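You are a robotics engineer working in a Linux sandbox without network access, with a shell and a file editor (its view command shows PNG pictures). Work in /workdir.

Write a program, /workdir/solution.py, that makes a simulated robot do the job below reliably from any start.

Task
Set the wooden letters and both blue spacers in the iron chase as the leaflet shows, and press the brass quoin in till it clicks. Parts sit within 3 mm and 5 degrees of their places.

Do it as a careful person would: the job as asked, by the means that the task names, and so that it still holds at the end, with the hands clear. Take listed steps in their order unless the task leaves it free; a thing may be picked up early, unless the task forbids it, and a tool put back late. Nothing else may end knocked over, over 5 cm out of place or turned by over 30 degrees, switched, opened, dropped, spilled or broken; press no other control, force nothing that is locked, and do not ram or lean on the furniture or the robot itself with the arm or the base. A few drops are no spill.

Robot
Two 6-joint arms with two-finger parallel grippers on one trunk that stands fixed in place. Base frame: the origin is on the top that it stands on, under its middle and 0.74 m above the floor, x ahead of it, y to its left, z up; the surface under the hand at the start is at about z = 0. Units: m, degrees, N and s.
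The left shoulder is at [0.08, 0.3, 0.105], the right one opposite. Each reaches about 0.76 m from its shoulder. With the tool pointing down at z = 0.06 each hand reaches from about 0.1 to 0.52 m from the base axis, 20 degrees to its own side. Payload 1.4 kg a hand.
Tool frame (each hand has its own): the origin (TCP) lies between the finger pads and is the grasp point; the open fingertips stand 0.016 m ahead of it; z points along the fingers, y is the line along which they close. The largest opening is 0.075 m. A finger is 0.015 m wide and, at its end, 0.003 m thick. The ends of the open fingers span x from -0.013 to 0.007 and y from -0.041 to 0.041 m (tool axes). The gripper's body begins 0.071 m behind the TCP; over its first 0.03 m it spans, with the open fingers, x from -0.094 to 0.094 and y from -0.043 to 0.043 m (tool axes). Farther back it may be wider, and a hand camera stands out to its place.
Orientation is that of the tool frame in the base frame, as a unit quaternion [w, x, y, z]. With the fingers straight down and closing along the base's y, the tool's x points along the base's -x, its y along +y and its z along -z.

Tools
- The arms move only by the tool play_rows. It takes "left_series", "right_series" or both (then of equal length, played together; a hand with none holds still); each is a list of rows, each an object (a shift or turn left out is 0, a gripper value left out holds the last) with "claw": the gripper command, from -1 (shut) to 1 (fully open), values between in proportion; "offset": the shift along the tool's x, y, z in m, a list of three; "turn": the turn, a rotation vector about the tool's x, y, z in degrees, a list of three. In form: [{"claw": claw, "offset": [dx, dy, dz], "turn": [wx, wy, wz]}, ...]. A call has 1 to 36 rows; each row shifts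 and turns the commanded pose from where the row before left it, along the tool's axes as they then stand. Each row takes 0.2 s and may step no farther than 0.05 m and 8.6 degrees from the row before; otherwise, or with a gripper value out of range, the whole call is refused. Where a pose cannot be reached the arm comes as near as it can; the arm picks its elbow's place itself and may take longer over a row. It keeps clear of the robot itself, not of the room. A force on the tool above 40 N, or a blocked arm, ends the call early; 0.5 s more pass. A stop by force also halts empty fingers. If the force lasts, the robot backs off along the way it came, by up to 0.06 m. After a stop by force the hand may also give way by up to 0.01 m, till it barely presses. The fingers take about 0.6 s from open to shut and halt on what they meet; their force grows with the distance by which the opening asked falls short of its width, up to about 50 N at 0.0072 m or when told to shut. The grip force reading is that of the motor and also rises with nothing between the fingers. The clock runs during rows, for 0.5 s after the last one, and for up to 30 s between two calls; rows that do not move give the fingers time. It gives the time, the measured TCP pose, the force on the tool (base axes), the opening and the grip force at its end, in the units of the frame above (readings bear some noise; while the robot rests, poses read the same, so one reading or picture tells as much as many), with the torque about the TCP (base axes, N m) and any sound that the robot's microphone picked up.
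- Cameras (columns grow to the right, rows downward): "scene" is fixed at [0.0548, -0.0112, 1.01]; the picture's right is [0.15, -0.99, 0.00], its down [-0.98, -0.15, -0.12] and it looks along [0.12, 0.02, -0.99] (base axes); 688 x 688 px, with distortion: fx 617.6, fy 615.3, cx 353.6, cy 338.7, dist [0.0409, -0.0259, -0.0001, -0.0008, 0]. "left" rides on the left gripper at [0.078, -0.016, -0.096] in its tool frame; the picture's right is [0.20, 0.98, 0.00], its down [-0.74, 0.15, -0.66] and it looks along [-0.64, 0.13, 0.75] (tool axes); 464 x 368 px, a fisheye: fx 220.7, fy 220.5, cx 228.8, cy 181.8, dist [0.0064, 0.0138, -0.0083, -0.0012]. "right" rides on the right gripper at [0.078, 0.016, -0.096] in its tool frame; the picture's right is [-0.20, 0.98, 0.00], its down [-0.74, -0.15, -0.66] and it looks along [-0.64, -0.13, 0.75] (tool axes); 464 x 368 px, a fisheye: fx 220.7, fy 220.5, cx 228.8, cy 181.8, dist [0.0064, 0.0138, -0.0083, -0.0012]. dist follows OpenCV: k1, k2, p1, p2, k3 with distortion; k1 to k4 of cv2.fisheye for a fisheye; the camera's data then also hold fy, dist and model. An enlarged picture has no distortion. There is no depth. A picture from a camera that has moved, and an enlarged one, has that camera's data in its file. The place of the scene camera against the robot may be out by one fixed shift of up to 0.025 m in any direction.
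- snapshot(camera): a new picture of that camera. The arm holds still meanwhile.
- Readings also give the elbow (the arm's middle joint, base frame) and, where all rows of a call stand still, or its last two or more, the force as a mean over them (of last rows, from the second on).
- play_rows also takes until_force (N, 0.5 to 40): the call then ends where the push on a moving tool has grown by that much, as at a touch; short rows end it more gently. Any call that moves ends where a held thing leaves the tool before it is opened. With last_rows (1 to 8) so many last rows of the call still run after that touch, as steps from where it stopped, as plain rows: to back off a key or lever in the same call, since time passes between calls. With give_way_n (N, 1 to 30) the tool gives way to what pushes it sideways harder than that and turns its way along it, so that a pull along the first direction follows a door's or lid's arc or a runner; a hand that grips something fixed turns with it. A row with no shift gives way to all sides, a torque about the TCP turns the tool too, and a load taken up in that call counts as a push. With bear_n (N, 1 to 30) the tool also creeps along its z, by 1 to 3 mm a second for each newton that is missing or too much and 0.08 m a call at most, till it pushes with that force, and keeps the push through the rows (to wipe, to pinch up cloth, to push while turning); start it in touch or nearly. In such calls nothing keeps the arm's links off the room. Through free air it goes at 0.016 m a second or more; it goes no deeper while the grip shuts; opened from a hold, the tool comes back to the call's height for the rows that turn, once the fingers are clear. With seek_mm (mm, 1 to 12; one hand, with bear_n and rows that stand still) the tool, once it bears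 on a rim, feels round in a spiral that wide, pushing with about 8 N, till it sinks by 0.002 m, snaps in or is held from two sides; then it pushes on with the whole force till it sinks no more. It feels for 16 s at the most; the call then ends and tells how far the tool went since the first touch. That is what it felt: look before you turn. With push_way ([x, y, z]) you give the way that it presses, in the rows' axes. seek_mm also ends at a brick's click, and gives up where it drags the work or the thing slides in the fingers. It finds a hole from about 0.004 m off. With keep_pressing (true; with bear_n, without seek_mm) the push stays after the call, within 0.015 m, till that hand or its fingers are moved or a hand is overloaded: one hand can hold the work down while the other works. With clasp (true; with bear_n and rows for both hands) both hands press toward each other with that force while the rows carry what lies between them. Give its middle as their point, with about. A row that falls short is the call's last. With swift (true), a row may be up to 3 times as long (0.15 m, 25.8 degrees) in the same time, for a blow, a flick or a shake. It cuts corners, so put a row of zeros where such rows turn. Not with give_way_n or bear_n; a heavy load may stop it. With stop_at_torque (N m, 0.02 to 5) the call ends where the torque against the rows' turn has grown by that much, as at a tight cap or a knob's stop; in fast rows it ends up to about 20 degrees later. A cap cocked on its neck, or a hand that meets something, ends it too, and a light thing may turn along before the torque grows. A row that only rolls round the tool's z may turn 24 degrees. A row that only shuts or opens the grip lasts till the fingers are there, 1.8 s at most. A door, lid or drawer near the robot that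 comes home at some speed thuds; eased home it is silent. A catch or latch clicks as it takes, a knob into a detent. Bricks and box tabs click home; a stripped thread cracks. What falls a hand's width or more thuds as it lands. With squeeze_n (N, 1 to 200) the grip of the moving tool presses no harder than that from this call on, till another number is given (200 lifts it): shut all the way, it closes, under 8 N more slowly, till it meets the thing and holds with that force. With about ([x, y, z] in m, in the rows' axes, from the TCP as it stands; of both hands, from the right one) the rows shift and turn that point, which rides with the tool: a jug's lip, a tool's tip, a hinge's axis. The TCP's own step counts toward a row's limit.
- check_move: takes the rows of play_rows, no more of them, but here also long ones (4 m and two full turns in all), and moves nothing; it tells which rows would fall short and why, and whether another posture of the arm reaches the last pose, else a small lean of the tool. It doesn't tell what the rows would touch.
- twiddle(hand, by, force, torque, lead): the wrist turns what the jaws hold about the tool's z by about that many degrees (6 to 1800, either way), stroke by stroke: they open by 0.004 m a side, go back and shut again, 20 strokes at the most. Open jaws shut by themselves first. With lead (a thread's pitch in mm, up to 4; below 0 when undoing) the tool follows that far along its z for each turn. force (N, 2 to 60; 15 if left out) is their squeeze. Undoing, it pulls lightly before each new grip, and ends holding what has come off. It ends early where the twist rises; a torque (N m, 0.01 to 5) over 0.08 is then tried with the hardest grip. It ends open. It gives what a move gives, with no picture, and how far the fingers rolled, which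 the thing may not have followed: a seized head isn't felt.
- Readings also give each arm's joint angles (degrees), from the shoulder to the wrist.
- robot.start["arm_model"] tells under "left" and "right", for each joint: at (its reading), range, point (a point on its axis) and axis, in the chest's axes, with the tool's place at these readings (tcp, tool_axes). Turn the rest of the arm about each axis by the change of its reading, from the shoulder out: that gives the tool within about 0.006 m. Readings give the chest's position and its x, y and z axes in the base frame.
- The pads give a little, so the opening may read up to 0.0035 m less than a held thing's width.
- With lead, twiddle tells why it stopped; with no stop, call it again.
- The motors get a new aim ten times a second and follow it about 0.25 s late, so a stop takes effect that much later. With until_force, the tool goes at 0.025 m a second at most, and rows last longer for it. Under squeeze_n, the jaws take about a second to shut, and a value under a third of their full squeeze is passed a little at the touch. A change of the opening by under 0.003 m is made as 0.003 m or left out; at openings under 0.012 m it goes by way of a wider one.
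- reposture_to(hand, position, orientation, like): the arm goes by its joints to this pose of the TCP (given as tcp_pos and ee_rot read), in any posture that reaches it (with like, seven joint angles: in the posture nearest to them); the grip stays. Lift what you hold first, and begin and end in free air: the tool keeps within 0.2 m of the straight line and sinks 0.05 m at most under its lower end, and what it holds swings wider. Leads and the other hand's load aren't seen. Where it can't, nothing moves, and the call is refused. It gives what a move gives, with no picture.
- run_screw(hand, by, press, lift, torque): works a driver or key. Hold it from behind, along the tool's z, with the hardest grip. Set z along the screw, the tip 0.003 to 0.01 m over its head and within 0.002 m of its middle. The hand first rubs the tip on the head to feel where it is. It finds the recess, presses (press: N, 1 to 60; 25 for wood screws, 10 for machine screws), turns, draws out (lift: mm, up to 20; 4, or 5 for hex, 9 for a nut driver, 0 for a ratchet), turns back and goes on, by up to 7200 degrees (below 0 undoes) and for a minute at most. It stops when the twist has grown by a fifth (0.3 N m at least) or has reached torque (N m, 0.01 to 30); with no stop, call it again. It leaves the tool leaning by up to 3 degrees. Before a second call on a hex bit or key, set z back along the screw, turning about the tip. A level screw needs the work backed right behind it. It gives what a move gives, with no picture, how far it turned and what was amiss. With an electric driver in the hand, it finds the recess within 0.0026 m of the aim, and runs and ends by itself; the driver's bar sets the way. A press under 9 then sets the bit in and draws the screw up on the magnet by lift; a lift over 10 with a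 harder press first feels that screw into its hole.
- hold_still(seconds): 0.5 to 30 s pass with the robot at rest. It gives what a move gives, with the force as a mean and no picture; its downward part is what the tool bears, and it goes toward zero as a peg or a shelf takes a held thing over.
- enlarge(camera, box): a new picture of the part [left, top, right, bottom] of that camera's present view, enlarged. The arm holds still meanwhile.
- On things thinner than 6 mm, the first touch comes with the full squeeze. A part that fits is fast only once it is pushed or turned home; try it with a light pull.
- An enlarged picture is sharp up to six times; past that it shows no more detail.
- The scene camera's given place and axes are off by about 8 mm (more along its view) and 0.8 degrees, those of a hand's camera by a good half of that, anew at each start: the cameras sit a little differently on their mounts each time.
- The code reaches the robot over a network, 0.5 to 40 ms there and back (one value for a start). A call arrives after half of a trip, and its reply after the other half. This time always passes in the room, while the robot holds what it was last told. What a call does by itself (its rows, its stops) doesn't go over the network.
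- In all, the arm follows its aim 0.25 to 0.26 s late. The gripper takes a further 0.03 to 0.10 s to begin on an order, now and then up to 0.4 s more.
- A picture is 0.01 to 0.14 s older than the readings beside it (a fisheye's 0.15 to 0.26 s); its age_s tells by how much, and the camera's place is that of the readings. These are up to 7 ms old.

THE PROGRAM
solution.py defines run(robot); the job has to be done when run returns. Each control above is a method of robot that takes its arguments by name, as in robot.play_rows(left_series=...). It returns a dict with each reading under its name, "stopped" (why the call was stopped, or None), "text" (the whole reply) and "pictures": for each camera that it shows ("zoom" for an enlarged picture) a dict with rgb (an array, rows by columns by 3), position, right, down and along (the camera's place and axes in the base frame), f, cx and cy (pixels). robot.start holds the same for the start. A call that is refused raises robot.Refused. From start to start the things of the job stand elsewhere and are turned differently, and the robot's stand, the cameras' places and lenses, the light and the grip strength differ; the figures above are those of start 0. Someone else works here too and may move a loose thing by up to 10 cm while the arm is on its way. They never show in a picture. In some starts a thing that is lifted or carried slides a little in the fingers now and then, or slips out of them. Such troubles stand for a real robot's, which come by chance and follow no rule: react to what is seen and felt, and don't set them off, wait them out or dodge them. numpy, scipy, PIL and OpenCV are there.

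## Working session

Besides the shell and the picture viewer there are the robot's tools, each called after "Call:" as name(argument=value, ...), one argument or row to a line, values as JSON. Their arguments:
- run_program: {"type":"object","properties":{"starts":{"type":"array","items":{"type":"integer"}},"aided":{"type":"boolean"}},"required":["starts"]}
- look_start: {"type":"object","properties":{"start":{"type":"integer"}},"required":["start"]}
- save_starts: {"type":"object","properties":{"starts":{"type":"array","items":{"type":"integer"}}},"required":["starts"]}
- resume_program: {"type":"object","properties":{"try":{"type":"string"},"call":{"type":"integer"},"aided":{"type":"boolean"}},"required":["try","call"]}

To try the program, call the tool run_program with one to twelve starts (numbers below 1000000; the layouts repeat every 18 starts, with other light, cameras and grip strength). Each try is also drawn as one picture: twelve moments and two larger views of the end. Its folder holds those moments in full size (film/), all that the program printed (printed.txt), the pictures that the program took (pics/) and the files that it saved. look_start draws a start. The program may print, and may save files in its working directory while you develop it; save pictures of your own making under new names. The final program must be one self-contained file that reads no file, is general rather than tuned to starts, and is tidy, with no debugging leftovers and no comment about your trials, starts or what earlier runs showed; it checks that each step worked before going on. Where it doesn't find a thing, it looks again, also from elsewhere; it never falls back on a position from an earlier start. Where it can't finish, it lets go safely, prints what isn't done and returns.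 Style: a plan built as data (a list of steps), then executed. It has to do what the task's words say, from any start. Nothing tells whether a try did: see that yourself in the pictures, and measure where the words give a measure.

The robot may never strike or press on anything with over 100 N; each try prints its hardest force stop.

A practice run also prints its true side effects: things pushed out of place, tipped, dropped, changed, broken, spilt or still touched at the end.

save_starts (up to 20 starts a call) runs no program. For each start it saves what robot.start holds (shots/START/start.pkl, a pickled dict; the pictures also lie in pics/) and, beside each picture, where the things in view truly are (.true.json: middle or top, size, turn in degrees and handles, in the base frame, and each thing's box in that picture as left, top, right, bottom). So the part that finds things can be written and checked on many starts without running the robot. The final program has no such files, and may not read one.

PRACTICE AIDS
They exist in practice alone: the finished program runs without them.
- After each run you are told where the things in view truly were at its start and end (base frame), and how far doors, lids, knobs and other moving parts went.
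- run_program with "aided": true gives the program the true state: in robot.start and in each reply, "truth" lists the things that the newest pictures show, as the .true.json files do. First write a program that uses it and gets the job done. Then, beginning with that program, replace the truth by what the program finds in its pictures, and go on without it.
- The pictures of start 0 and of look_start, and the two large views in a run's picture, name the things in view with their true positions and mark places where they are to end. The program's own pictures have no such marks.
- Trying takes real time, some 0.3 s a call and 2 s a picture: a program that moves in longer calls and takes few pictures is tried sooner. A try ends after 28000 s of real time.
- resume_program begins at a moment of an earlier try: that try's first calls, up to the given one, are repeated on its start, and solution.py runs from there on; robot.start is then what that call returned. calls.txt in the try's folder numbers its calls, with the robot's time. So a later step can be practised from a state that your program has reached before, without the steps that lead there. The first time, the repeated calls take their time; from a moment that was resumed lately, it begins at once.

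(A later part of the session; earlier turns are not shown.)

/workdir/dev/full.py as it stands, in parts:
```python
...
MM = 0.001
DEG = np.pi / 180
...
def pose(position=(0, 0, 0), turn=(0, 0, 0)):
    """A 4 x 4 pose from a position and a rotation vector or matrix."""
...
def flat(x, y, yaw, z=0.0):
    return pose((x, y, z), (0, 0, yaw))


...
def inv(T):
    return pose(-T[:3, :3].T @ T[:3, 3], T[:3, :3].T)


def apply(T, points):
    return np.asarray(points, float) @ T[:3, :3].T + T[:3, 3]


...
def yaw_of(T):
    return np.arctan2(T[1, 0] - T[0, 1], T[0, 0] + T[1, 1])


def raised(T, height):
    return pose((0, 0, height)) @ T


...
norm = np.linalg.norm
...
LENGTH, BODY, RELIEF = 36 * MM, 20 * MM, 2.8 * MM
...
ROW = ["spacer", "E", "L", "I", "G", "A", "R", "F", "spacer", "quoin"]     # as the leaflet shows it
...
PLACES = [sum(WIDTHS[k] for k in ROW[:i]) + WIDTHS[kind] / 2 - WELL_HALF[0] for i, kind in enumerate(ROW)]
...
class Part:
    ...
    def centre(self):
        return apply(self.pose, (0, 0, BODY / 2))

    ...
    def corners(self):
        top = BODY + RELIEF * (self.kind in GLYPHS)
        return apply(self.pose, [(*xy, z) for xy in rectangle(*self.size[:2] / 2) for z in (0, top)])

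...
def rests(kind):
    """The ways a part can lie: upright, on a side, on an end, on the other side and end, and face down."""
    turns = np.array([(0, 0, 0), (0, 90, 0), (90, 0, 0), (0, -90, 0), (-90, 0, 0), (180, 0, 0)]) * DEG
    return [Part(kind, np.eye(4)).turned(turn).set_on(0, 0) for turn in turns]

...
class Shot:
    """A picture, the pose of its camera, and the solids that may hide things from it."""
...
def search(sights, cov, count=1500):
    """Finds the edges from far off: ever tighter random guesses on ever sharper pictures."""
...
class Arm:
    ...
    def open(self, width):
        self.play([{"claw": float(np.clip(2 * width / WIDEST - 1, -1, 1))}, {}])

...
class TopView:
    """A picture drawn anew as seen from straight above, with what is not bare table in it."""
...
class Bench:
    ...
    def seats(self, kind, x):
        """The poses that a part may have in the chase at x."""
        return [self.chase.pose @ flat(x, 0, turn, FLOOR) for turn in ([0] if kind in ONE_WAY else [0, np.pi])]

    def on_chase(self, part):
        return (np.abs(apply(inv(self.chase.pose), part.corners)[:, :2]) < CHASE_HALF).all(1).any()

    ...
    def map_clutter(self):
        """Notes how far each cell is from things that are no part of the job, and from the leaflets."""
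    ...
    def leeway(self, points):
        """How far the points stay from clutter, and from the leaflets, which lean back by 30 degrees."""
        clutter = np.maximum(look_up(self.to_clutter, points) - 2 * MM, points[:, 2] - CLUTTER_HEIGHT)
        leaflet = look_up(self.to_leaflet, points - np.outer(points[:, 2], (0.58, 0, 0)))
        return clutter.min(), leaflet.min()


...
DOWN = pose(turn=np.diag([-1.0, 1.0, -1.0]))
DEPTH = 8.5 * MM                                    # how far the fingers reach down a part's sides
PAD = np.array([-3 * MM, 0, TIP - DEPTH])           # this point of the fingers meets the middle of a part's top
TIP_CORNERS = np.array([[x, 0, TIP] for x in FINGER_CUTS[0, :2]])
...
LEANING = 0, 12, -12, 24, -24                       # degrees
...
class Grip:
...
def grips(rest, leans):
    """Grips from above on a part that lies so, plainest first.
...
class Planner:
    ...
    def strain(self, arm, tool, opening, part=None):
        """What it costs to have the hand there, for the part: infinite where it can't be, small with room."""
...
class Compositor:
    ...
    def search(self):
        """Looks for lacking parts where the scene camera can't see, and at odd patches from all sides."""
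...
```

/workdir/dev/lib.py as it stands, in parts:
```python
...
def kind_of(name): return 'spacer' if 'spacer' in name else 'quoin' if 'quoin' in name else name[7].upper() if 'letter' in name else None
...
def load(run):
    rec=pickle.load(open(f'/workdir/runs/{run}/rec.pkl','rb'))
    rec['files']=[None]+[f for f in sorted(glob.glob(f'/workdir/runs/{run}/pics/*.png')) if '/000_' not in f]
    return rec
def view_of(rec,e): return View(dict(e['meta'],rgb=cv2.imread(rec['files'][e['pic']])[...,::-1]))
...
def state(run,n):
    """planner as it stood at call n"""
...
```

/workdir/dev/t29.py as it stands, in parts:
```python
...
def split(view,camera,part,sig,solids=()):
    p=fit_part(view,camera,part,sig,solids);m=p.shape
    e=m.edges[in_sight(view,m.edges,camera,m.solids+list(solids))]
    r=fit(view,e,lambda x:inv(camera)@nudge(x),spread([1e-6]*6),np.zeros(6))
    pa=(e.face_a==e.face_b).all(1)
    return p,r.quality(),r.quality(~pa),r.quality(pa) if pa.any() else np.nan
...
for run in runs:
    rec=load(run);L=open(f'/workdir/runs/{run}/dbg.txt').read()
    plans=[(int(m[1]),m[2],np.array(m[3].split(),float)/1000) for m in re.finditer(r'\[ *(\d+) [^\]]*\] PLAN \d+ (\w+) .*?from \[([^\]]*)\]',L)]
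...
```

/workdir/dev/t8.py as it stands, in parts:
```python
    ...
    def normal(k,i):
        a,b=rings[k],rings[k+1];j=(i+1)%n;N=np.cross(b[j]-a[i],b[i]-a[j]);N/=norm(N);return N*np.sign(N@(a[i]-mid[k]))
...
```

Call:
run_program(
  starts=[18,19,20,21,22,23],
  aided=true,
)

```text
start 18: the program ran to its end; ended at 729 s after 503 calls; force stops 0; side effects: none; picture: runs/030_start18/film.png
truly, at the start (base frame, m): blue spacer middle [0.284, 0.251, 0.01], turned 19.0 degrees; letter e block middle [0.191, 0.077, 0.012], turned 171.0 degrees; letter l block middle [0.418, -0.203, 0.012], turned -24.0 degrees; letter i block middle [0.352, 0.095, 0.012], turned 142.0 degrees; letter g block middle [0.395, 0.251, 0.012], turned -27.0 degrees; letter a block middle [0.395, -0.008, 0.012], turned 11.0 degrees; letter r block middle [0.081, -0.152, 0.012], turned 77.0 degrees; letter f block middle [0.137, 0.092, 0.012], turned -81.0 degrees; blue spacer middle [0.39, -0.265, 0.01], turned 73.0 degrees; spring quoin middle [0.379, -0.104, 0.01], turned -112.0 degrees; paper fence middle [0.427, 0.36, 0.008], turned -90.0 degrees; thumb nut middle [0.342, 0.355, 0.008], turned -90.0 degrees; bearing block middle [0.348, 0.42, 0.018], turned -88.0 degrees; bearing cap middle [0.442, 0.42, 0.008], turned -93.0 degrees; thumb nut middle [0.257, 0.355, 0.008], turned -90.0 degrees; bearing block middle [0.256, 0.42, 0.018], turned -92.0 degrees
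truly, at the end (base frame, m): blue spacer middle [0.277, 0.128, 0.016], turned -90.0 degrees; letter e block middle [0.277, 0.106, 0.018], turned -90.0 degrees; letter l block middle [0.277, 0.086, 0.018], turned -90.0 degrees; letter i block middle [0.277, 0.07, 0.018], turned 90.0 degrees; letter g block middle [0.277, 0.05, 0.018], turned -90.0 degrees; letter a block middle [0.277, 0.022, 0.018], turned -90.0 degrees; letter r block middle [0.277, -0.005, 0.018], turned -90.0 degrees; letter f block middle [0.277, -0.026, 0.018], turned -90.0 degrees; blue spacer middle [0.277, -0.047, 0.016], turned 90.0 degrees; spring quoin middle [0.277, -0.069, 0.016], turned -90.0 degrees; bearing block middle [0.256, 0.48, 0.018], turned -92.0 degrees; bearing block middle [0.256, 0.42, 0.018], turned -92.0 degrees; bearing block middle [0.348, 0.48, 0.018], turned -88.0 degrees; bearing block middle [0.348, 0.42, 0.018], turned -88.0 degrees; thumb nut middle [0.257, 0.355, 0.008], turned -90.0 degrees; thumb nut middle [0.342, 0.355, 0.008], turned -90.0 degrees
set the I in place 4: the I is not where it was
set the R in place 7: the R has shifted in the fingers
Done.

start 19: the program ran to its end; ended at 614 s after 414 calls; force stops 0; side effects: none; picture: runs/030_start19/film.png
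truly, at the start (base frame, m): blue spacer middle [0.387, 0.202, 0.01], turned -156.0 degrees; letter e block middle [0.436, 0.051, 0.012], turned -17.0 degrees; letter l block middle [0.203, -0.013, 0.012], turned 153.0 degrees; letter i block middle [0.302, -0.359, 0.012], turned -42.0 degrees; letter g block middle [0.115, 0.138, 0.012], turned 7.0 degrees; letter a block middle [0.421, -0.087, 0.012], turned -41.0 degrees; letter r block middle [0.414, -0.155, 0.012], turned 147.0 degrees; letter f block middle [0.153, -0.121, 0.012], turned -39.0 degrees; blue spacer middle [0.396, -0.273, 0.01], turned 151.0 degrees; spring quoin middle [0.283, -0.26, 0.01], turned -129.0 degrees; bearing block middle [0.348, 0.32, 0.018], turned -88.0 degrees; paper fence middle [0.427, 0.26, 0.008], turned -90.0 degrees; bearing cap middle [0.442, 0.32, 0.008], turned -93.0 degrees; thumb nut middle [0.342, 0.255, 0.008], turned -90.0 degrees; bearing block middle [0.348, 0.38, 0.018], turned -88.0 degrees; bearing cap middle [0.442, 0.38, 0.008], turned -93.0 degrees
truly, at the end (base frame, m): blue spacer middle [0.277, -0.146, 0.016], turned 90.0 degrees; letter e block middle [0.277, 0.006, 0.018], turned -90.0 degrees; letter l block middle [0.277, -0.014, 0.018], turned -90.0 degrees; letter i block middle [0.277, -0.03, 0.018], turned 90.0 degrees; letter g block middle [0.277, -0.05, 0.018], turned -90.0 degrees; letter a block middle [0.277, -0.078, 0.018], turned -90.0 degrees; letter r block middle [0.277, -0.105, 0.018], turned -90.0 degrees; letter f block middle [0.277, -0.126, 0.018], turned -90.0 degrees; blue spacer middle [0.277, 0.028, 0.016], turned -90.0 degrees; spring quoin middle [0.277, -0.169, 0.016], turned -90.0 degrees; bearing block middle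 [0.256, 0.38, 0.018], turned -92.0 degrees; bearing block middle [0.256, 0.32, 0.018], turned -92.0 degrees; bearing block middle [0.348, 0.38, 0.018], turned -88.0 degrees; bearing block middle [0.348, 0.32, 0.018], turned -88.0 degrees; thumb nut middle [0.257, 0.255, 0.008], turned -90.0 degrees; bearing cap middle [0.442, 0.38, 0.008], turned -93.0 degrees
Done.

start 20: the program ran to its end; ended at 735 s after 480 calls; force stops 0; side effects: none; picture: runs/030_start20/film.png
truly, at the start (base frame, m): blue spacer middle [0.373, 0.196, 0.01], turned -157.0 degrees; letter e block middle [0.387, 0.138, 0.012], turned 46.0 degrees; letter l block middle [0.357, -0.338, 0.012], turned 175.0 degrees; letter i block middle [0.387, -0.158, 0.012], turned -57.0 degrees; letter g block middle [0.208, 0.218, 0.012], turned 66.0 degrees; letter a block middle [0.174, -0.021, 0.012], turned 54.0 degrees; letter r block middle [0.24, -0.28, 0.012], turned -79.0 degrees; letter f block middle [0.371, 0.046, 0.012], turned 168.0 degrees; blue spacer middle [0.364, -0.06, 0.01], turned 146.0 degrees; spring quoin middle [0.264, -0.206, 0.01], turned -73.0 degrees; paper fence middle [0.427, 0.31, 0.008], turned -90.0 degrees; thumb nut middle [0.342, 0.305, 0.008], turned -90.0 degrees; bearing block middle [0.348, 0.37, 0.018], turned -88.0 degrees; bearing cap middle [0.442, 0.37, 0.008], turned -93.0 degrees; bearing block middle [0.348, 0.43, 0.018], turned -88.0 degrees; thumb nut middle [0.257, 0.305, 0.008], turned -90.0 degrees
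truly, at the end (base frame, m): blue spacer middle [0.277, 0.078, 0.016], turned 90.0 degrees; letter e block middle [0.277, 0.056, 0.018], turned -90.0 degrees; letter l block middle [0.277, 0.036, 0.018], turned -90.0 degrees; letter i block middle [0.277, 0.02, 0.018], turned -90.0 degrees; letter g block middle [0.277, 0.0, 0.018], turned -90.0 degrees; letter a block middle [0.277, -0.028, 0.018], turned -90.0 degrees; letter r block middle [0.277, -0.055, 0.018], turned -90.0 degrees; letter f block middle [0.277, -0.076, 0.018], turned -90.0 degrees; blue spacer middle [0.277, -0.096, 0.016], turned 90.0 degrees; spring quoin middle [0.277, -0.119, 0.016], turned 89.0 degrees; bearing block middle [0.256, 0.43, 0.018], turned -92.0 degrees; bearing block middle [0.256, 0.37, 0.018], turned -92.0 degrees; bearing block middle [0.348, 0.43, 0.018], turned -88.0 degrees; bearing block middle [0.348, 0.37, 0.018], turned -88.0 degrees; thumb nut middle [0.257, 0.305, 0.008], turned -90.0 degrees; bearing cap middle [0.442, 0.43, 0.008], turned -93.0 degrees
set the G in place 5: the left arm stopped: stopped in row 8 (left hand): the held thing left the tool; the commanded pose is now the measured one
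set the G in place 5: the G has shifted in the fingers
set the quoin in place 10: the right arm stopped: stopped in row 7 (right hand): the held thing left the tool; the commanded pose is now the measured one
Done.

start 21: the program ran to its end; ended at 688 s after 473 calls; force stops 0; side effects: none; picture: runs/030_start21/film.png
truly, at the start (base frame, m): blue spacer middle [0.374, -0.016, 0.01], turned -39.0 degrees; letter e block middle [0.335, -0.129, 0.012], turned 128.0 degrees; letter l block middle [0.189, 0.058, 0.012], turned -175.0 degrees; letter i block middle [0.295, -0.221, 0.012], turned 140.0 degrees; letter g block middle [0.423, 0.251, 0.012], turned 158.0 degrees; letter a block middle [0.391, 0.113, 0.012], turned 110.0 degrees; letter r block middle [0.202, -0.234, 0.012], turned 135.0 degrees; letter f block middle [0.332, 0.175, 0.012], turned -27.0 degrees; blue spacer middle [0.332, -0.295, 0.01], turned 170.0 degrees; spring quoin middle [0.206, -0.104, 0.01], turned 74.0 degrees; paper fence middle [0.427, 0.36, 0.008], turned -90.0 degrees; thumb nut middle [0.342, 0.355, 0.008], turned -90.0 degrees; bearing block middle [0.348, 0.42, 0.018], turned -88.0 degrees; bearing cap middle [0.442, 0.42, 0.008], turned -93.0 degrees; thumb nut middle [0.257, 0.355, 0.008], turned -90.0 degrees; bearing block middle [0.256, 0.42, 0.018], turned -92.0 degrees
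truly, at the end (base frame, m): blue spacer middle [0.277, 0.128, 0.016], turned -90.0 degrees; letter e block middle [0.277, 0.106, 0.018], turned -90.0 degrees; letter l block middle [0.277, 0.086, 0.018], turned -90.0 degrees; letter i block middle [0.277, 0.07, 0.018], turned -90.0 degrees; letter g block middle [0.277, 0.05, 0.018], turned -90.0 degrees; letter a block middle [0.277, 0.022, 0.018], turned -90.0 degrees; letter r block middle [0.277, -0.005, 0.018], turned -90.0 degrees; letter f block middle [0.277, -0.027, 0.018], turned -90.0 degrees; blue spacer middle [0.277, -0.047, 0.016], turned -90.0 degrees; spring quoin middle [0.277, -0.069, 0.016], turned 90.0 degrees; bearing block middle [0.348, 0.42, 0.018], turned -88.0 degrees; thumb nut middle [0.257, 0.355, 0.008], turned -90.0 degrees; thumb nut middle [0.342, 0.355, 0.008], turned -90.0 degrees; bearing cap middle [0.442, 0.42, 0.008], turned -93.0 degrees; paper fence middle [0.427, 0.36, 0.008], turned -90.0 degrees
set the spacer in place 9: the spacer is not where it was
Done.

start 22: the program ran to its end; ended at 440 s after 303 calls; force stops 0; side effects: none; picture: runs/030_start22/film.png
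truly, at the start (base frame, m): blue spacer middle [0.309, -0.024, 0.01], turned 151.0 degrees; letter e block middle [0.454, 0.184, 0.012], turned 64.0 degrees; letter l block middle [0.13, 0.082, 0.012], turned -93.0 degrees; letter i block middle [0.123, -0.159, 0.012], turned 105.0 degrees; letter g block middle [0.296, 0.154, 0.012], turned -143.0 degrees; letter a block middle [0.201, -0.257, 0.012], turned 3.0 degrees; letter r block middle [0.306, -0.154, 0.012], turned -74.0 degrees; letter f block middle [0.104, 0.004, 0.012], turned -50.0 degrees; blue spacer middle [0.333, -0.233, 0.01], turned 62.0 degrees; spring quoin middle [0.377, -0.096, 0.01], turned -91.0 degrees; bearing cap middle [0.392, 0.32, 0.008], turned -93.0 degrees; paper fence middle [0.377, 0.26, 0.008], turned -90.0 degrees; bearing cap middle [0.392, 0.38, 0.008], turned -93.0 degrees; bearing block middle [0.298, 0.32, 0.018], turned -88.0 degrees; thumb nut middle [0.292, 0.255, 0.008], turned -90.0 degrees; bearing block middle [0.298, 0.38, 0.018], turned -88.0 degrees
truly, at the end (base frame, m): blue spacer middle [0.227, 0.028, 0.016], turned 90.0 degrees; letter e block middle [0.227, 0.006, 0.018], turned -90.0 degrees; letter l block middle [0.227, -0.014, 0.018], turned -90.0 degrees; letter i block middle [0.227, -0.03, 0.018], turned 90.0 degrees; letter g block middle [0.227, -0.05, 0.018], turned -90.0 degrees; letter a block middle [0.131, -0.309, 0.012], turned 6.0 degrees; letter r block middle [0.306, -0.154, 0.012], turned -74.0 degrees; letter f block middle [0.104, 0.004, 0.012], turned -50.0 degrees; blue spacer middle [0.333, -0.233, 0.01], turned 62.0 degrees; spring quoin middle [0.377, -0.096, 0.01], turned -91.0 degrees; bearing block middle [0.206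, 0.38, 0.018], turned -92.0 degrees; bearing block middle [0.298, 0.38, 0.018], turned -88.0 degrees; bearing block middle [0.206, 0.32, 0.018], turned -92.0 degrees; bearing block middle [0.298, 0.32, 0.018], turned -88.0 degrees; bearing cap middle [0.392, 0.38, 0.008], turned -93.0 degrees; thumb nut middle [0.207, 0.255, 0.008], turned -90.0 degrees
set the A in place 6: the A is not where it was
set the A in place 6: no grip was found on the A
set the A in place 6: no grip was found on the A
set the A in place 6: no grip was found on the A
set the A in place 6: no grip was found on the A
set the A in place 6: no grip was found on the A
set the A in place 6: no grip was found on the A
set the A in place 6: no grip was found on the A
set the A in place 6: no grip was found on the A
set the A in place 6: no grip was found on the A
set the A in place 6: no grip was found on the A
set the A in place 6: no grip was found on the A
set the A in place 6: no grip was found on the A
set the A in place 6: no grip was found on the A
set the A in place 6: no grip was found on the A
set the A in place 6: no grip was found on the A
set the A in place 6: no grip was found on the A
set the A in place 6: no grip was found on the A
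set the A in place 6: no grip was found on the A
set the A in place 6: no grip was found on the A
set the A in place 6: no grip was found on the A
set the A in place 6: no grip was found on the A
set the A in place 6: no grip was found on the A
set the A in place 6: no grip was found on the A
Not done: set the A in place 6, set the R in place 7, set the F in place 8, set the spacer in place 9, set the quoin in place 10, press the quoin in

start 23: the program ran to its end; ended at 825 s after 543 calls; force stops 0; side effects: none; picture: runs/030_start23/film.png
truly, at the start (base frame, m): blue spacer middle [0.135, 0.197, 0.01], turned 162.0 degrees; letter e block middle [0.302, 0.343, 0.012], turned 100.0 degrees; letter l block middle [0.326, -0.164, 0.012], turned 140.0 degrees; letter i block middle [0.348, 0.129, 0.012], turned -50.0 degrees; letter g block middle [0.182, 0.112, 0.012], turned -62.0 degrees; letter a block middle [0.187, 0.195, 0.012], turned 15.0 degrees; letter r block middle [0.159, 0.031, 0.012], turned 92.0 degrees; letter f block middle [0.403, 0.402, 0.012], turned -119.0 degrees; blue spacer middle [0.373, -0.017, 0.01], turned 17.0 degrees; spring quoin middle [0.295, -0.042, 0.01], turned 82.0 degrees; paper fence middle [0.427, 0.46, 0.008], turned -90.0 degrees; thumb nut middle [0.342, 0.455, 0.008], turned -90.0 degrees; leaflet middle [0.583, 0.167, 0.133], turned -84.0 degrees; thumb nut middle [0.257, 0.455, 0.008], turned -90.0 degrees; bearing block middle [0.348, 0.52, 0.018], turned -88.0 degrees; bearing cap middle [0.442, 0.52, 0.008], turned -93.0 degrees
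truly, at the end (base frame, m): blue spacer middle [0.277, 0.054, 0.016], turned -90.0 degrees; letter e block middle [0.277, 0.206, 0.018], turned -90.0 degrees; letter l block middle [0.277, 0.186, 0.018], turned -90.0 degrees; letter i block middle [0.277, 0.17, 0.018], turned -90.0 degrees; letter g block middle [0.277, 0.15, 0.018], turned -90.0 degrees; letter a block middle [0.277, 0.122, 0.018], turned -90.0 degrees; letter r block middle [0.277, 0.095, 0.018], turned -90.0 degrees; letter f block middle [0.277, 0.074, 0.018], turned -90.0 degrees; blue spacer middle [0.277, 0.228, 0.016], turned -90.0 degrees; spring quoin middle [0.277, 0.031, 0.016], turned 90.0 degrees; thumb nut middle [0.257, 0.455, 0.008], turned -90.0 degrees; thumb nut middle [0.342, 0.455, 0.008], turned -90.0 degrees; bearing cap middle [0.442, 0.52, 0.008], turned -93.0 degrees; paper fence middle [0.427, 0.46, 0.008], turned -90.0 degrees
set the R in place 7: the R is not where it was
set the R in place 7: the left arm stopped: out of reach
Done.
```

```bash
cd /workdir && python3 - <<'EOF'
exec(open('dev/lib.py').read())
rec=load('030_start22')
z=[z for z in rec['zooms'] if z.get('overview')][-1]
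v=view_of(rec,z);im=v.rgb
cv2.imwrite('pics/a.png',cv2.resize(im[300:688,344:688],None,fx=2.5,fy=2.5,interpolation=cv2.INTER_CUBIC)[...,::-1])
EOF
ls runs/030_start22/ runs/030_start22/film; cat dev/exp_self.py | head -60
```

```text
runs/030_start22/:
calls.txt
dbg.txt
film
film.png
pics
printed.txt
rec.pkl
solution.py

runs/030_start22/film:
00_0s.png
01_38s.png
02_98s.png
03_151s.png
04_224s.png
05_316s.png
06_392s.png
07_401s.png
08_411s.png
09_421s.png
10_433s.png
11_440s.png

def _run(robot):
    import re
    job=Compositor(robot);arm=job.arms[0]
    job.park(job.arms[1]);arm.glide(ASIDE)
    rng=np.random.default_rng(1);out=[]
    while len(out)<420:
        mode=len(out)%3
        x,y=[(rng.uniform(-0.02,0.2),rng.uniform(-0.15,0.2)),(rng.uniform(0.02,0.24),rng.uniform(-0.3,-0.1)),(rng.uniform(0.1,0.28),rng.uniform(0.1,0.5))][mode]
        lean=rng.choice([0,0,12,-12,24,-24,38,-52])
        T=flat(x,y,rng.uniform(0,2*np.pi),rng.choice([0.028,0.073]))@DOWN@pose(turn=(0,lean*DEG,0))
        q,ok=arm.solve(T)
        if not ok:continue
        # from far out to the goal
        far=pose((0.12,0,0.03))@T;q1,ok=arm.solve(far)
        if not ok or abs(q1[5]-q[5])>1:continue
        qs=[*np.linspace(arm.aim,q1,10),*np.linspace(q1,q,25)[1:]]
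        path=[arm.chain(k)[0] for k in qs];steps=[inv(a)@b for a,b in zip(path,path[1:])]
        try:r=robot._r.check_move(left_series=[{"offset":S[:3,3].tolist(),"turn":np.degrees(rotvec(S)).tolist()} for S in steps])
        except robot.Refused as e:print(e);continue
        out.append(dict(qs=np.array(qs),text=r['text'],lean=lean,mode=mode))
        if len(out)<7:print(r['text'][:500])
    pickle.dump(dict(out=out,start={k:v for k,v in robot.start.items()},other=job.arms[1].motors),open('self.pkl','wb'))
```

View /workdir/pics/a.png

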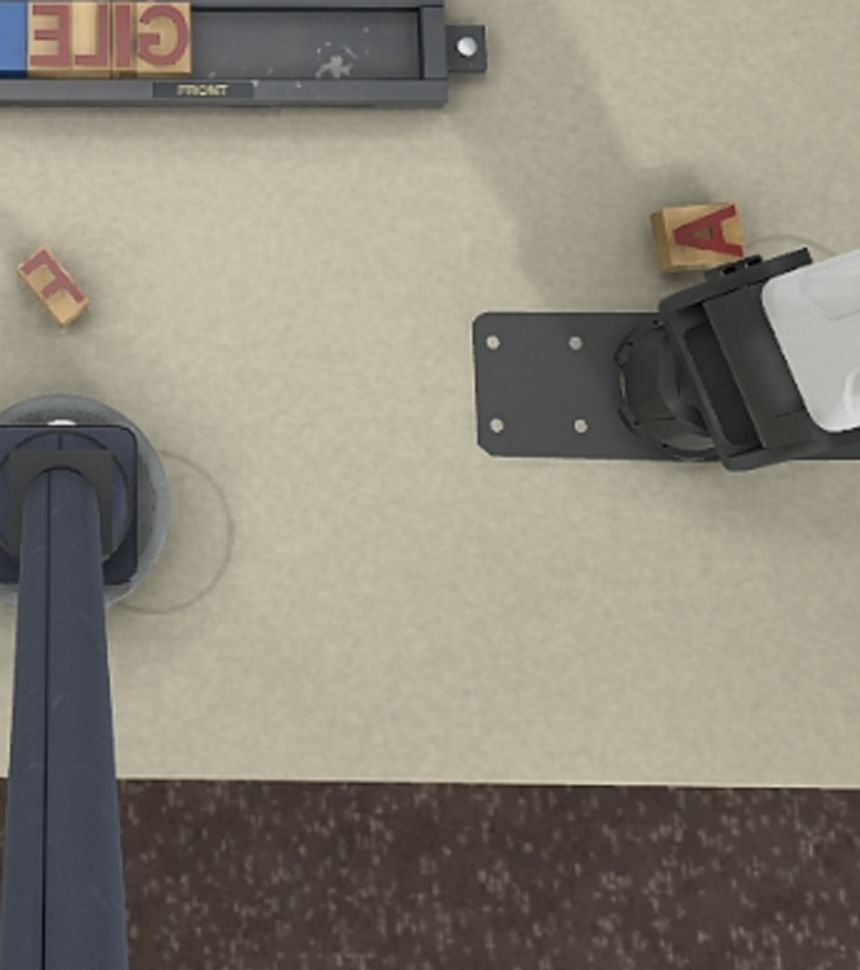

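```bash
cd /workdir && cat > dev/t48.py <<'EOF'
exec(open('dev/lib.py').read())
job=state('030_start22',225);b=job.bench;P=job.planner
print([a.points[0] for a in job.arms],np.degrees(job.arms[1].range),[a.errors[:6]*[1000,1000,1000,57,57,57] for a in job.arms])
rec=load('030_start22');z=rec['zooms'][-1];A=[Part(*t) for t in z['things'] if t[0]=='A'][0];print(A.pose[:3,3],yaw_of(A.pose)/DEG,rec['looks'][-1]['shift'])
b.loose=[p for p in b.loose if p.kind!='A']+[A];b.top=TopView(Shot(view_of(rec,[z for z in rec['zooms'] if z.get('overview')][-1]),z['camera']))
b.top=TopView(Shot(view_of(rec,zz:=[z for z in rec['zooms'] if z.get('overview')][-1]),zz['camera']));b.map_clutter()
rng=np.random.default_rng(0);tip=pose(-TIP_CORNERS.mean(0));res=[]
for i in range(3000):
    lean,way,roll=rng.uniform(0,70),rng.uniform(-180,180),rng.uniform(-180,180);off=rng.uniform(-1,1,2)*[10,12]*MM
    T=pose(apply(A.pose,(*off,BODY+RELIEF+2*MM)))@flat(0,0,way*DEG)@pose(turn=(0,-lean*DEG,0))@flat(0,0,(roll-way)*DEG)@DOWN@tip
    for arm in job.arms:
        c=P.strain(arm,T,0,A)
        if c<np.inf:res.append((c,arm.side,lean,way,roll,*off*1000,*T[:3,2]))
print(len(res))
for side in 'left','right':
    r=sorted(x for x in res if x[1]==side);print(side,len(r))
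    for x in r[:8]:print(np.round(x[0],1),np.array(x[2:]))
EOF
python3 dev/t48.py
```

```text
[array([0.06, 0.3 , 0.06]), array([ 0.06, -0.3 ,  0.06])] [[-148.  -88.    2.  -88.    2. -118.]
 [ 173.  118.  175.   88.  178.  118.]] [array([-13.46, -18.54,  -0.34,  -0.24,  -0.5 ,  -0.62]), array([-12.23, -15.74,   0.53,  -0.24,  -0.52,  -0.89])]
[ 0.12 -0.33  0.  ] 5.471973932152523 [-0.01 -0.02  0.  ]
193
left 16
16.7 [  50.32 -113.79  -18.72    6.68   -2.49   -0.31   -0.7    -0.64]
18.7 [  57.78 -132.08  -71.19    6.15    3.52   -0.57   -0.63   -0.53]
20.2 [  47.87 -113.71  -23.95    4.37   -5.3    -0.3    -0.68   -0.67]
22.1 [  43.97 -123.47  -30.74    5.21    4.29   -0.38   -0.58   -0.72]
24.2 [  66.56 -129.34  -62.62    2.91    5.53   -0.58   -0.71   -0.4 ]
24.4 [  47.02 -112.73  -64.68    2.16    4.3    -0.28   -0.67   -0.68]
24.5 [  68.2  -134.47  -51.81    2.3     5.67   -0.65   -0.66   -0.37]
24.6 [  69.09 -137.08  -58.41    1.96  -10.03   -0.68   -0.64   -0.36]
right 177
22.0 [  39.63 -170.21  -93.57    9.49  -10.06   -0.63   -0.11   -0.77]
24.5 [ 33.81 177.64  -2.04   9.63 -10.6   -0.56   0.02  -0.83]
24.5 [ 41.71 129.06  69.49   9.14  -9.24  -0.42   0.52  -0.75]
24.9 [  34.57 -177.54 -104.35    8.85   -6.46   -0.57   -0.02   -0.82]
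24.9 [  32.12 -174.73  -91.92    7.61   -9.32   -0.53   -0.05   -0.85]
25.3 [  40.   -177.69   98.15    9.57    2.16   -0.64   -0.03   -0.77]
26.6 [ 26.96 173.88  79.21   6.55 -11.56  -0.45   0.05  -0.89]
26.9 [ 52.99 173.19  90.03   8.23   1.54  -0.79   0.09  -0.6 ]
```

```bash
cd /workdir && cat > dev/t49.py <<'EOF'
exec(open('dev/lib.py').read())
import os
out=[]
for f in sorted(glob.glob('runs/0[12]*_start*/rec.pkl')+glob.glob('runs/03*_start*/rec.pkl')):
    run=f.split('/')[1]
    try:rec=pickle.load(open(f,'rb'))
    except Exception: continue
    txt=open(f'runs/{run}/dbg.txt').read()
    if 'INJECT' in txt: continue
    ov=[z for z in rec.get('zooms',[]) if z.get('overview') and z['truth']]
    if not ov: continue
    import re
    ns=[(int(m[1]),m[2]) for m in re.finditer(r'\[ *(\d+) [^\]]*\] TROUBLE the (\w+) is not where',txt)]
    found=0
    for n,k in ns:
        a=[z for z in ov if z['n']<n][-1];c=[z for z in ov if z['n']>n]
        if not c: continue
        A=[t for t in a['truth'] if kind_of(t['name'])==k];C=[t for t in c[0]['truth'] if kind_of(t['name'])==k]
        fr=[t for t in A if all(norm(np.subtract(t['centre'],u['centre']))>0.01 for u in C)];to=[t for t in C if all(norm(np.subtract(t['centre'],u['centre']))>0.01 for u in A)]
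        if fr and to:
            d=np.subtract(to[0]['centre'],fr[0]['centre']);found+=1
            near=min(norm(np.subtract(u['centre'],to[0]['centre'])) for u in c[0]['truth'] if u is not to[0])
            print(run,k,fr[0]['centre'][:2],to[0]['centre'][:2],round(norm(d)*1000),round(np.degrees(np.arctan2(d[1],d[0]))),round(to[0]['yaw']-fr[0]['yaw']),'nearest',round(near*1000))
    out.append(found)
print(len(out),np.bincount(out))
EOF
python3 dev/t49.py
```

```text
012_start3 A [0.391, 0.113] [0.433, 0.195] 92 63 -20 nearest 103
019_start2 L [0.357, -0.338] [0.445, -0.329] 88 6 -352 nearest 181
020_start6 R [0.191, -0.115] [0.151, -0.194] 89 -117 0 nearest 150
020_start8 spacer [0.262, -0.197] [0.325, -0.137] 87 44 -5 nearest 120
022_start7 R [0.353, 0.157] [0.415, 0.159] 62 2 11 nearest 92
022_start9 G [0.336, 0.226] [0.253, 0.21] 85 -169 1 nearest 86
023_start3 G [0.423, 0.251] [0.416, 0.187] 64 -96 1 nearest 78
030_start18 I [0.352, 0.095] [0.443, 0.098] 91 2 4 nearest 116
030_start21 spacer [0.332, -0.295] [0.379, -0.347] 70 -48 -3 nearest 298
030_start22 A [0.201, -0.257] [0.131, -0.309] 87 -143 3 nearest 216
030_start23 R [0.158, 0.029] [0.072, 0.057] 90 162 3 nearest 154
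32 [21 11]
```

```bash
cd /workdir && cat > dev/t50.py <<'EOF'
exec(open('dev/lib.py').read())
import re
runs={}
for f in sorted(glob.glob('runs/0[23]*_start*/rec.pkl')):
    r=f.split('/')[1];runs[int(r.split('start')[1])%18]=r
def cases(layouts,per=12):
  for L in layouts:
    run=runs[L];n=int(re.search(r'\[ *(\d+) [^\]]*\] PLAN',open(f'runs/{run}/dbg.txt').read())[1])
    job=state(run,n);b=job.bench;rng=np.random.default_rng(L);shift=load(run)['looks'][-1]['shift']
    for i,kind in enumerate(ROW):
        part=[p for p in b.loose if p.kind==kind][0];home=part.pose
        for _ in range(per):
            a=rng.uniform(0,2*np.pi);part.pose=pose(rng.uniform(0.06,0.1)*np.r_[np.cos(a),np.sin(a),0])@home@flat(0,0,rng.normal(0,8)*DEG)
            c=part.corners;t=c-shift
            if b.on_chase(part) or any(0<norm(o.centre-part.centre)<0.06 for o in b.loose):continue
            cl,lf=b.leeway(c)
            if min(cl,lf)<0.008:continue
            if (norm(t[:,:2],axis=1)<0.055).any() or ((np.abs(t[:,0]-0.06)<0.045)&(np.abs(np.abs(t[:,1])-0.3)<0.11)).any():continue
            yield L,job,part,part.centre-shift
        b.loose.remove(part);b.row.append(Part(kind,b.seats(kind,PLACES[i])[0]))
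if __name__=='__main__' and sys.argv[0].endswith('t50.py'):
  out=[]
  for L,job,part,at in cases(range(int(sys.argv[1]),18,2)):
    P=job.planner;rest=rests(part.kind)[0];res=[]
    for leans in (LEANING,(36,-36,-48)):
        best=np.inf
        for g in grips(rest,leans):
            if g.cost>=best or best<12:break
            for arm in job.arms:best=min(best,g.cost+P.strain(arm,part.pose@g.tool,g.opening,part))
        res.append(best)
        if best<30:res.append(best);break
    out.append((L,*at[:2],*res[:2]))
    if res[0]>30:print(L,part.kind,at[:2]*1000,round(yaw_of(part.pose)/DEG),np.round(res,1),flush=True)
  out=np.array(out);print(len(out),np.isinf(out[:,3]).sum(),np.isinf(out[:,3:].min(1)).sum())
EOF
time (python3 dev/t50.py 0 > /tmp/a.txt & python3 dev/t50.py 1 > /tmp/b.txt; wait); cat /tmp/a.txt /tmp/b.txt
```

```text
0 F [112.73 182.05] -86 [inf inf]
2 G [144.38 269.88] 59 [34.7 19.7 19.7]
4 E [548.01 205.98] 67 [  inf 116.7]
4 I [  38.87 -171.58] 123 [inf inf]
4 I [ 131.12 -220.04] 107 [44.3  inf]
4 A [ 150.08 -305.85] 0 [39.4 29.5 29.5]
8 spacer [ 20.95 152.46] 150 [32.3 35.6]
8 spacer [ 56.79 155.94] 150 [inf inf]
8 A [ 99.78 184.05] 127 [inf inf]
10 I [ 140.69 -266.02] 161 [inf inf]
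10 A [143.26 230.5 ] 10 [33.  40.7]
10 A [138.91 221.66] 14 [33.4 45.4]
12 I [ 156.48 -277.22] 168 [32.8 21.1 21.1]
14 I [  59.88 -167.28] -5 [33.9  inf]
14 F [149.71 275.74] 72 [34.8 23.6 23.6]
697 6 5
3 R [ 130.48 -204.01] 138 [inf inf]
3 R [ 130.23 -191.21] 127 [34.1 31.4]
5 A [157.96 252.2 ] 11 [40.4 39.5]
5 spacer [162.2  266.49] 163 [31. inf]
5 spacer [ 75.88 162.29] 151 [38.4  inf]
9 R [ 143.2  -225.32] 135 [35.8 26.1 26.1]
9 R [ 145.08 -223.54] 138 [32.8 24.7 24.7]
9 R [ 154.19 -235.51] 159 [30.2 21.2 21.2]
11 L [ 131.42 -269.22] -171 [inf inf]
11 L [  76.07 -161.91] -171 [inf inf]
11 L [ 161.68 -285.57] -156 [43.6  inf]
11 L [ 164.5  -283.62] -159 [36.6 28.3 28.3]
11 A [ 140.67 -222.7 ] 152 [ inf 27.3 27.3]
13 A [139.85 267.11] 103 [inf inf]
15 G [133.36 242.76] 34 [inf 40.]
15 G [158.58 269.52] 35 [ inf 35.3]
15 G [158.65 269.86] 33 [ inf 35.3]
15 G [139.71 241.33] 26 [ inf 30.5]
15 spacer [ 44.78 167.55] 78 [inf inf]
15 spacer [ 51.14 166.34] 72 [inf inf]
15 spacer [128.07 228.32] 74 [inf inf]
15 spacer [133.21 224.48] 73 [inf inf]
17 spacer [ 147.87 -255.74] -2 [35.  23.9 23.9]
669 13 8
real	1m28.841s
user	2m44.172s
sys	0m0.350s
```

```bash
cd /workdir && cat > dev/t51.py <<'EOF'
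exec(open('dev/t50.py').read())
def grips2(rest,leans,skews,shifts):
    found, middle = [], rest.corners.mean(0)
    top = rest.centre[2] + np.abs(rest.pose[2, :3]) @ rest.size / 2
    axes = np.flatnonzero(np.abs(rest.pose[2, :3]) < 0.5)
    for axis, sign, skew, lean, shift, deeper, spare in product(axes, (1, -1), skews, leans, shifts, (0,-3), (3,)):
        across = flat(0,0,skew*DEG)[:3,:3]@(sign * rest.pose[:3, axis])
        tool = flat(*middle[:2], np.arctan2(-across[0], across[1])) @ pose((shift * MM, 0, 0)) @ DOWN
        tool = tool @ pose(turn=(0, lean * DEG, 0)) @ pose(-PAD)
        tool = raised(tool, top - DEPTH - deeper * MM - apply(tool, TIP_CORNERS)[:, 2].min())
        width = np.ptp(rest.corners @ across)
        cost = (lean / 16) ** 2 + 0.2 * abs(shift) + 0.6 * max(-deeper, 0) + 0.2 * (6 - spare)+(skew/8)**2
        g=Grip(inv(rest.pose) @ tool, axis, width, width + 2 * spare * MM, cost);g.how=(lean,skew,shift,deeper)
        found.append(g)
    return sorted(found, key=lambda grip: grip.cost)
for L,job,part,at in cases(range(int(sys.argv[1]),18,2)):
    P=job.planner;rest=rests(part.kind)[0]
    if any(P.strain(arm,part.pose@g.tool,g.opening,part)<np.inf for g in grips(rest,LEANING) for arm in job.arms):continue
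    res=[]
    for skews,shifts in ((0,),(0,4,-4,8,-8)),((0,15,-15),(0,4,-4,8,-8)),((0,15,-15,30,-30),(0,4,-4,8,-8)):
        c=min((g.cost+P.strain(arm,part.pose@g.tool,g.opening,part),arm.side[0],g.how) for g in grips2(rest,(0,12,-12,24,-24,36,-36,-48),skews,shifts) for arm in job.arms)
        res.append((round(float(c[0]),1),*c[1:]) if c[0]<np.inf else None)
    print(L,part.kind,at[:2]*1000,round(yaw_of(part.pose)/DEG),res,flush=True)
EOF
time (python3 dev/t51.py 0 > /tmp/a.txt & python3 dev/t51.py 1 > /tmp/b.txt; wait); cat /tmp/a.txt /tmp/b.txt
```

```text
0 F [112.73 182.05] -86 [None, (34.3, 'r', (-36, 15, -8, 0)), (34.3, 'r', (-36, 15, -8, 0))]
4 E [548.01 205.98] 67 [(14.0, 'l', (-36, 0, -8, 0)), (14.0, 'l', (-36, 0, -8, 0)), (14.0, 'l', (-36, 0, -8, 0))]
4 I [  38.87 -171.58] 123 [None, None, None]
8 spacer [ 56.79 155.94] 150 [(37.0, 'l', (24, 0, 8, 0)), (35.2, 'l', (12, -15, 8, 0)), (35.2, 'l', (12, -15, 8, 0))]
8 A [ 99.78 184.05] 127 [None, (43.9, 'l', (12, -15, 8, -3)), (43.9, 'l', (12, -15, 8, -3))]
10 I [ 140.69 -266.02] 161 [(50.7, 'r', (36, 0, 8, -3)), (50.0, 'r', (36, 15, 8, 0)), (37.9, 'l', (36, -30, 8, 0))]
3 R [ 130.48 -204.01] 138 [None, None, (54.7, 'l', (-48, -30, -8, 0))]
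11 L [ 131.42 -269.22] -171 [None, None, (56.3, 'l', (-48, 30, -8, 0))]
11 L [  76.07 -161.91] -171 [(33.9, 'l', (-12, 0, -8, 0)), (22.4, 'l', (-24, -15, -8, 0)), (22.4, 'l', (-24, -15, -8, 0))]
11 A [ 140.67 -222.7 ] 152 [(25.7, 'l', (-36, 0, -8, 0)), (25.7, 'l', (-36, 0, -8, 0)), (25.7, 'l', (-36, 0, -8, 0))]
13 A [139.85 267.11] 103 [None, (46.0, 'l', (24, -15, 8, 0)), (46.0, 'l', (24, -15, 8, 0))]
15 G [133.36 242.76] 34 [(38.2, 'r', (-48, 0, -8, -3)), (34.4, 'r', (24, 15, 8, 0)), (34.4, 'r', (24, 15, 8, 0))]
15 G [158.58 269.52] 35 [(31.9, 'l', (36, 0, 8, 0)), (14.5, 'r', (36, 15, 8, 0)), (14.5, 'r', (36, 15, 8, 0))]
15 G [158.65 269.86] 33 [(32.6, 'l', (36, 0, 8, 0)), (15.2, 'r', (36, 15, 8, 0)), (15.2, 'r', (36, 15, 8, 0))]
15 G [139.71 241.33] 26 [(30.3, 'r', (-48, 0, -8, 0)), (30.3, 'r', (-48, 0, -8, 0)), (30.3, 'r', (-48, 0, -8, 0))]
15 spacer [ 44.78 167.55] 78 [None, None, (48.1, 'r', (-48, 30, -8, 0))]
15 spacer [ 51.14 166.34] 72 [(39.4, 'l', (36, 0, 8, 0)), (39.4, 'l', (36, 0, 8, 0)), (39.4, 'l', (36, 0, 8, 0))]
15 spacer [128.07 228.32] 74 [None, (36.2, 'r', (24, -15, 8, 0)), (36.2, 'r', (24, -15, 8, 0))]
15 spacer [133.21 224.48] 73 [None, (27.7, 'r', (24, -15, 8, 0)), (27.7, 'r', (24, -15, 8, 0))]
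real	2m23.171s
user	3m45.216s
sys	0m0.325s
```

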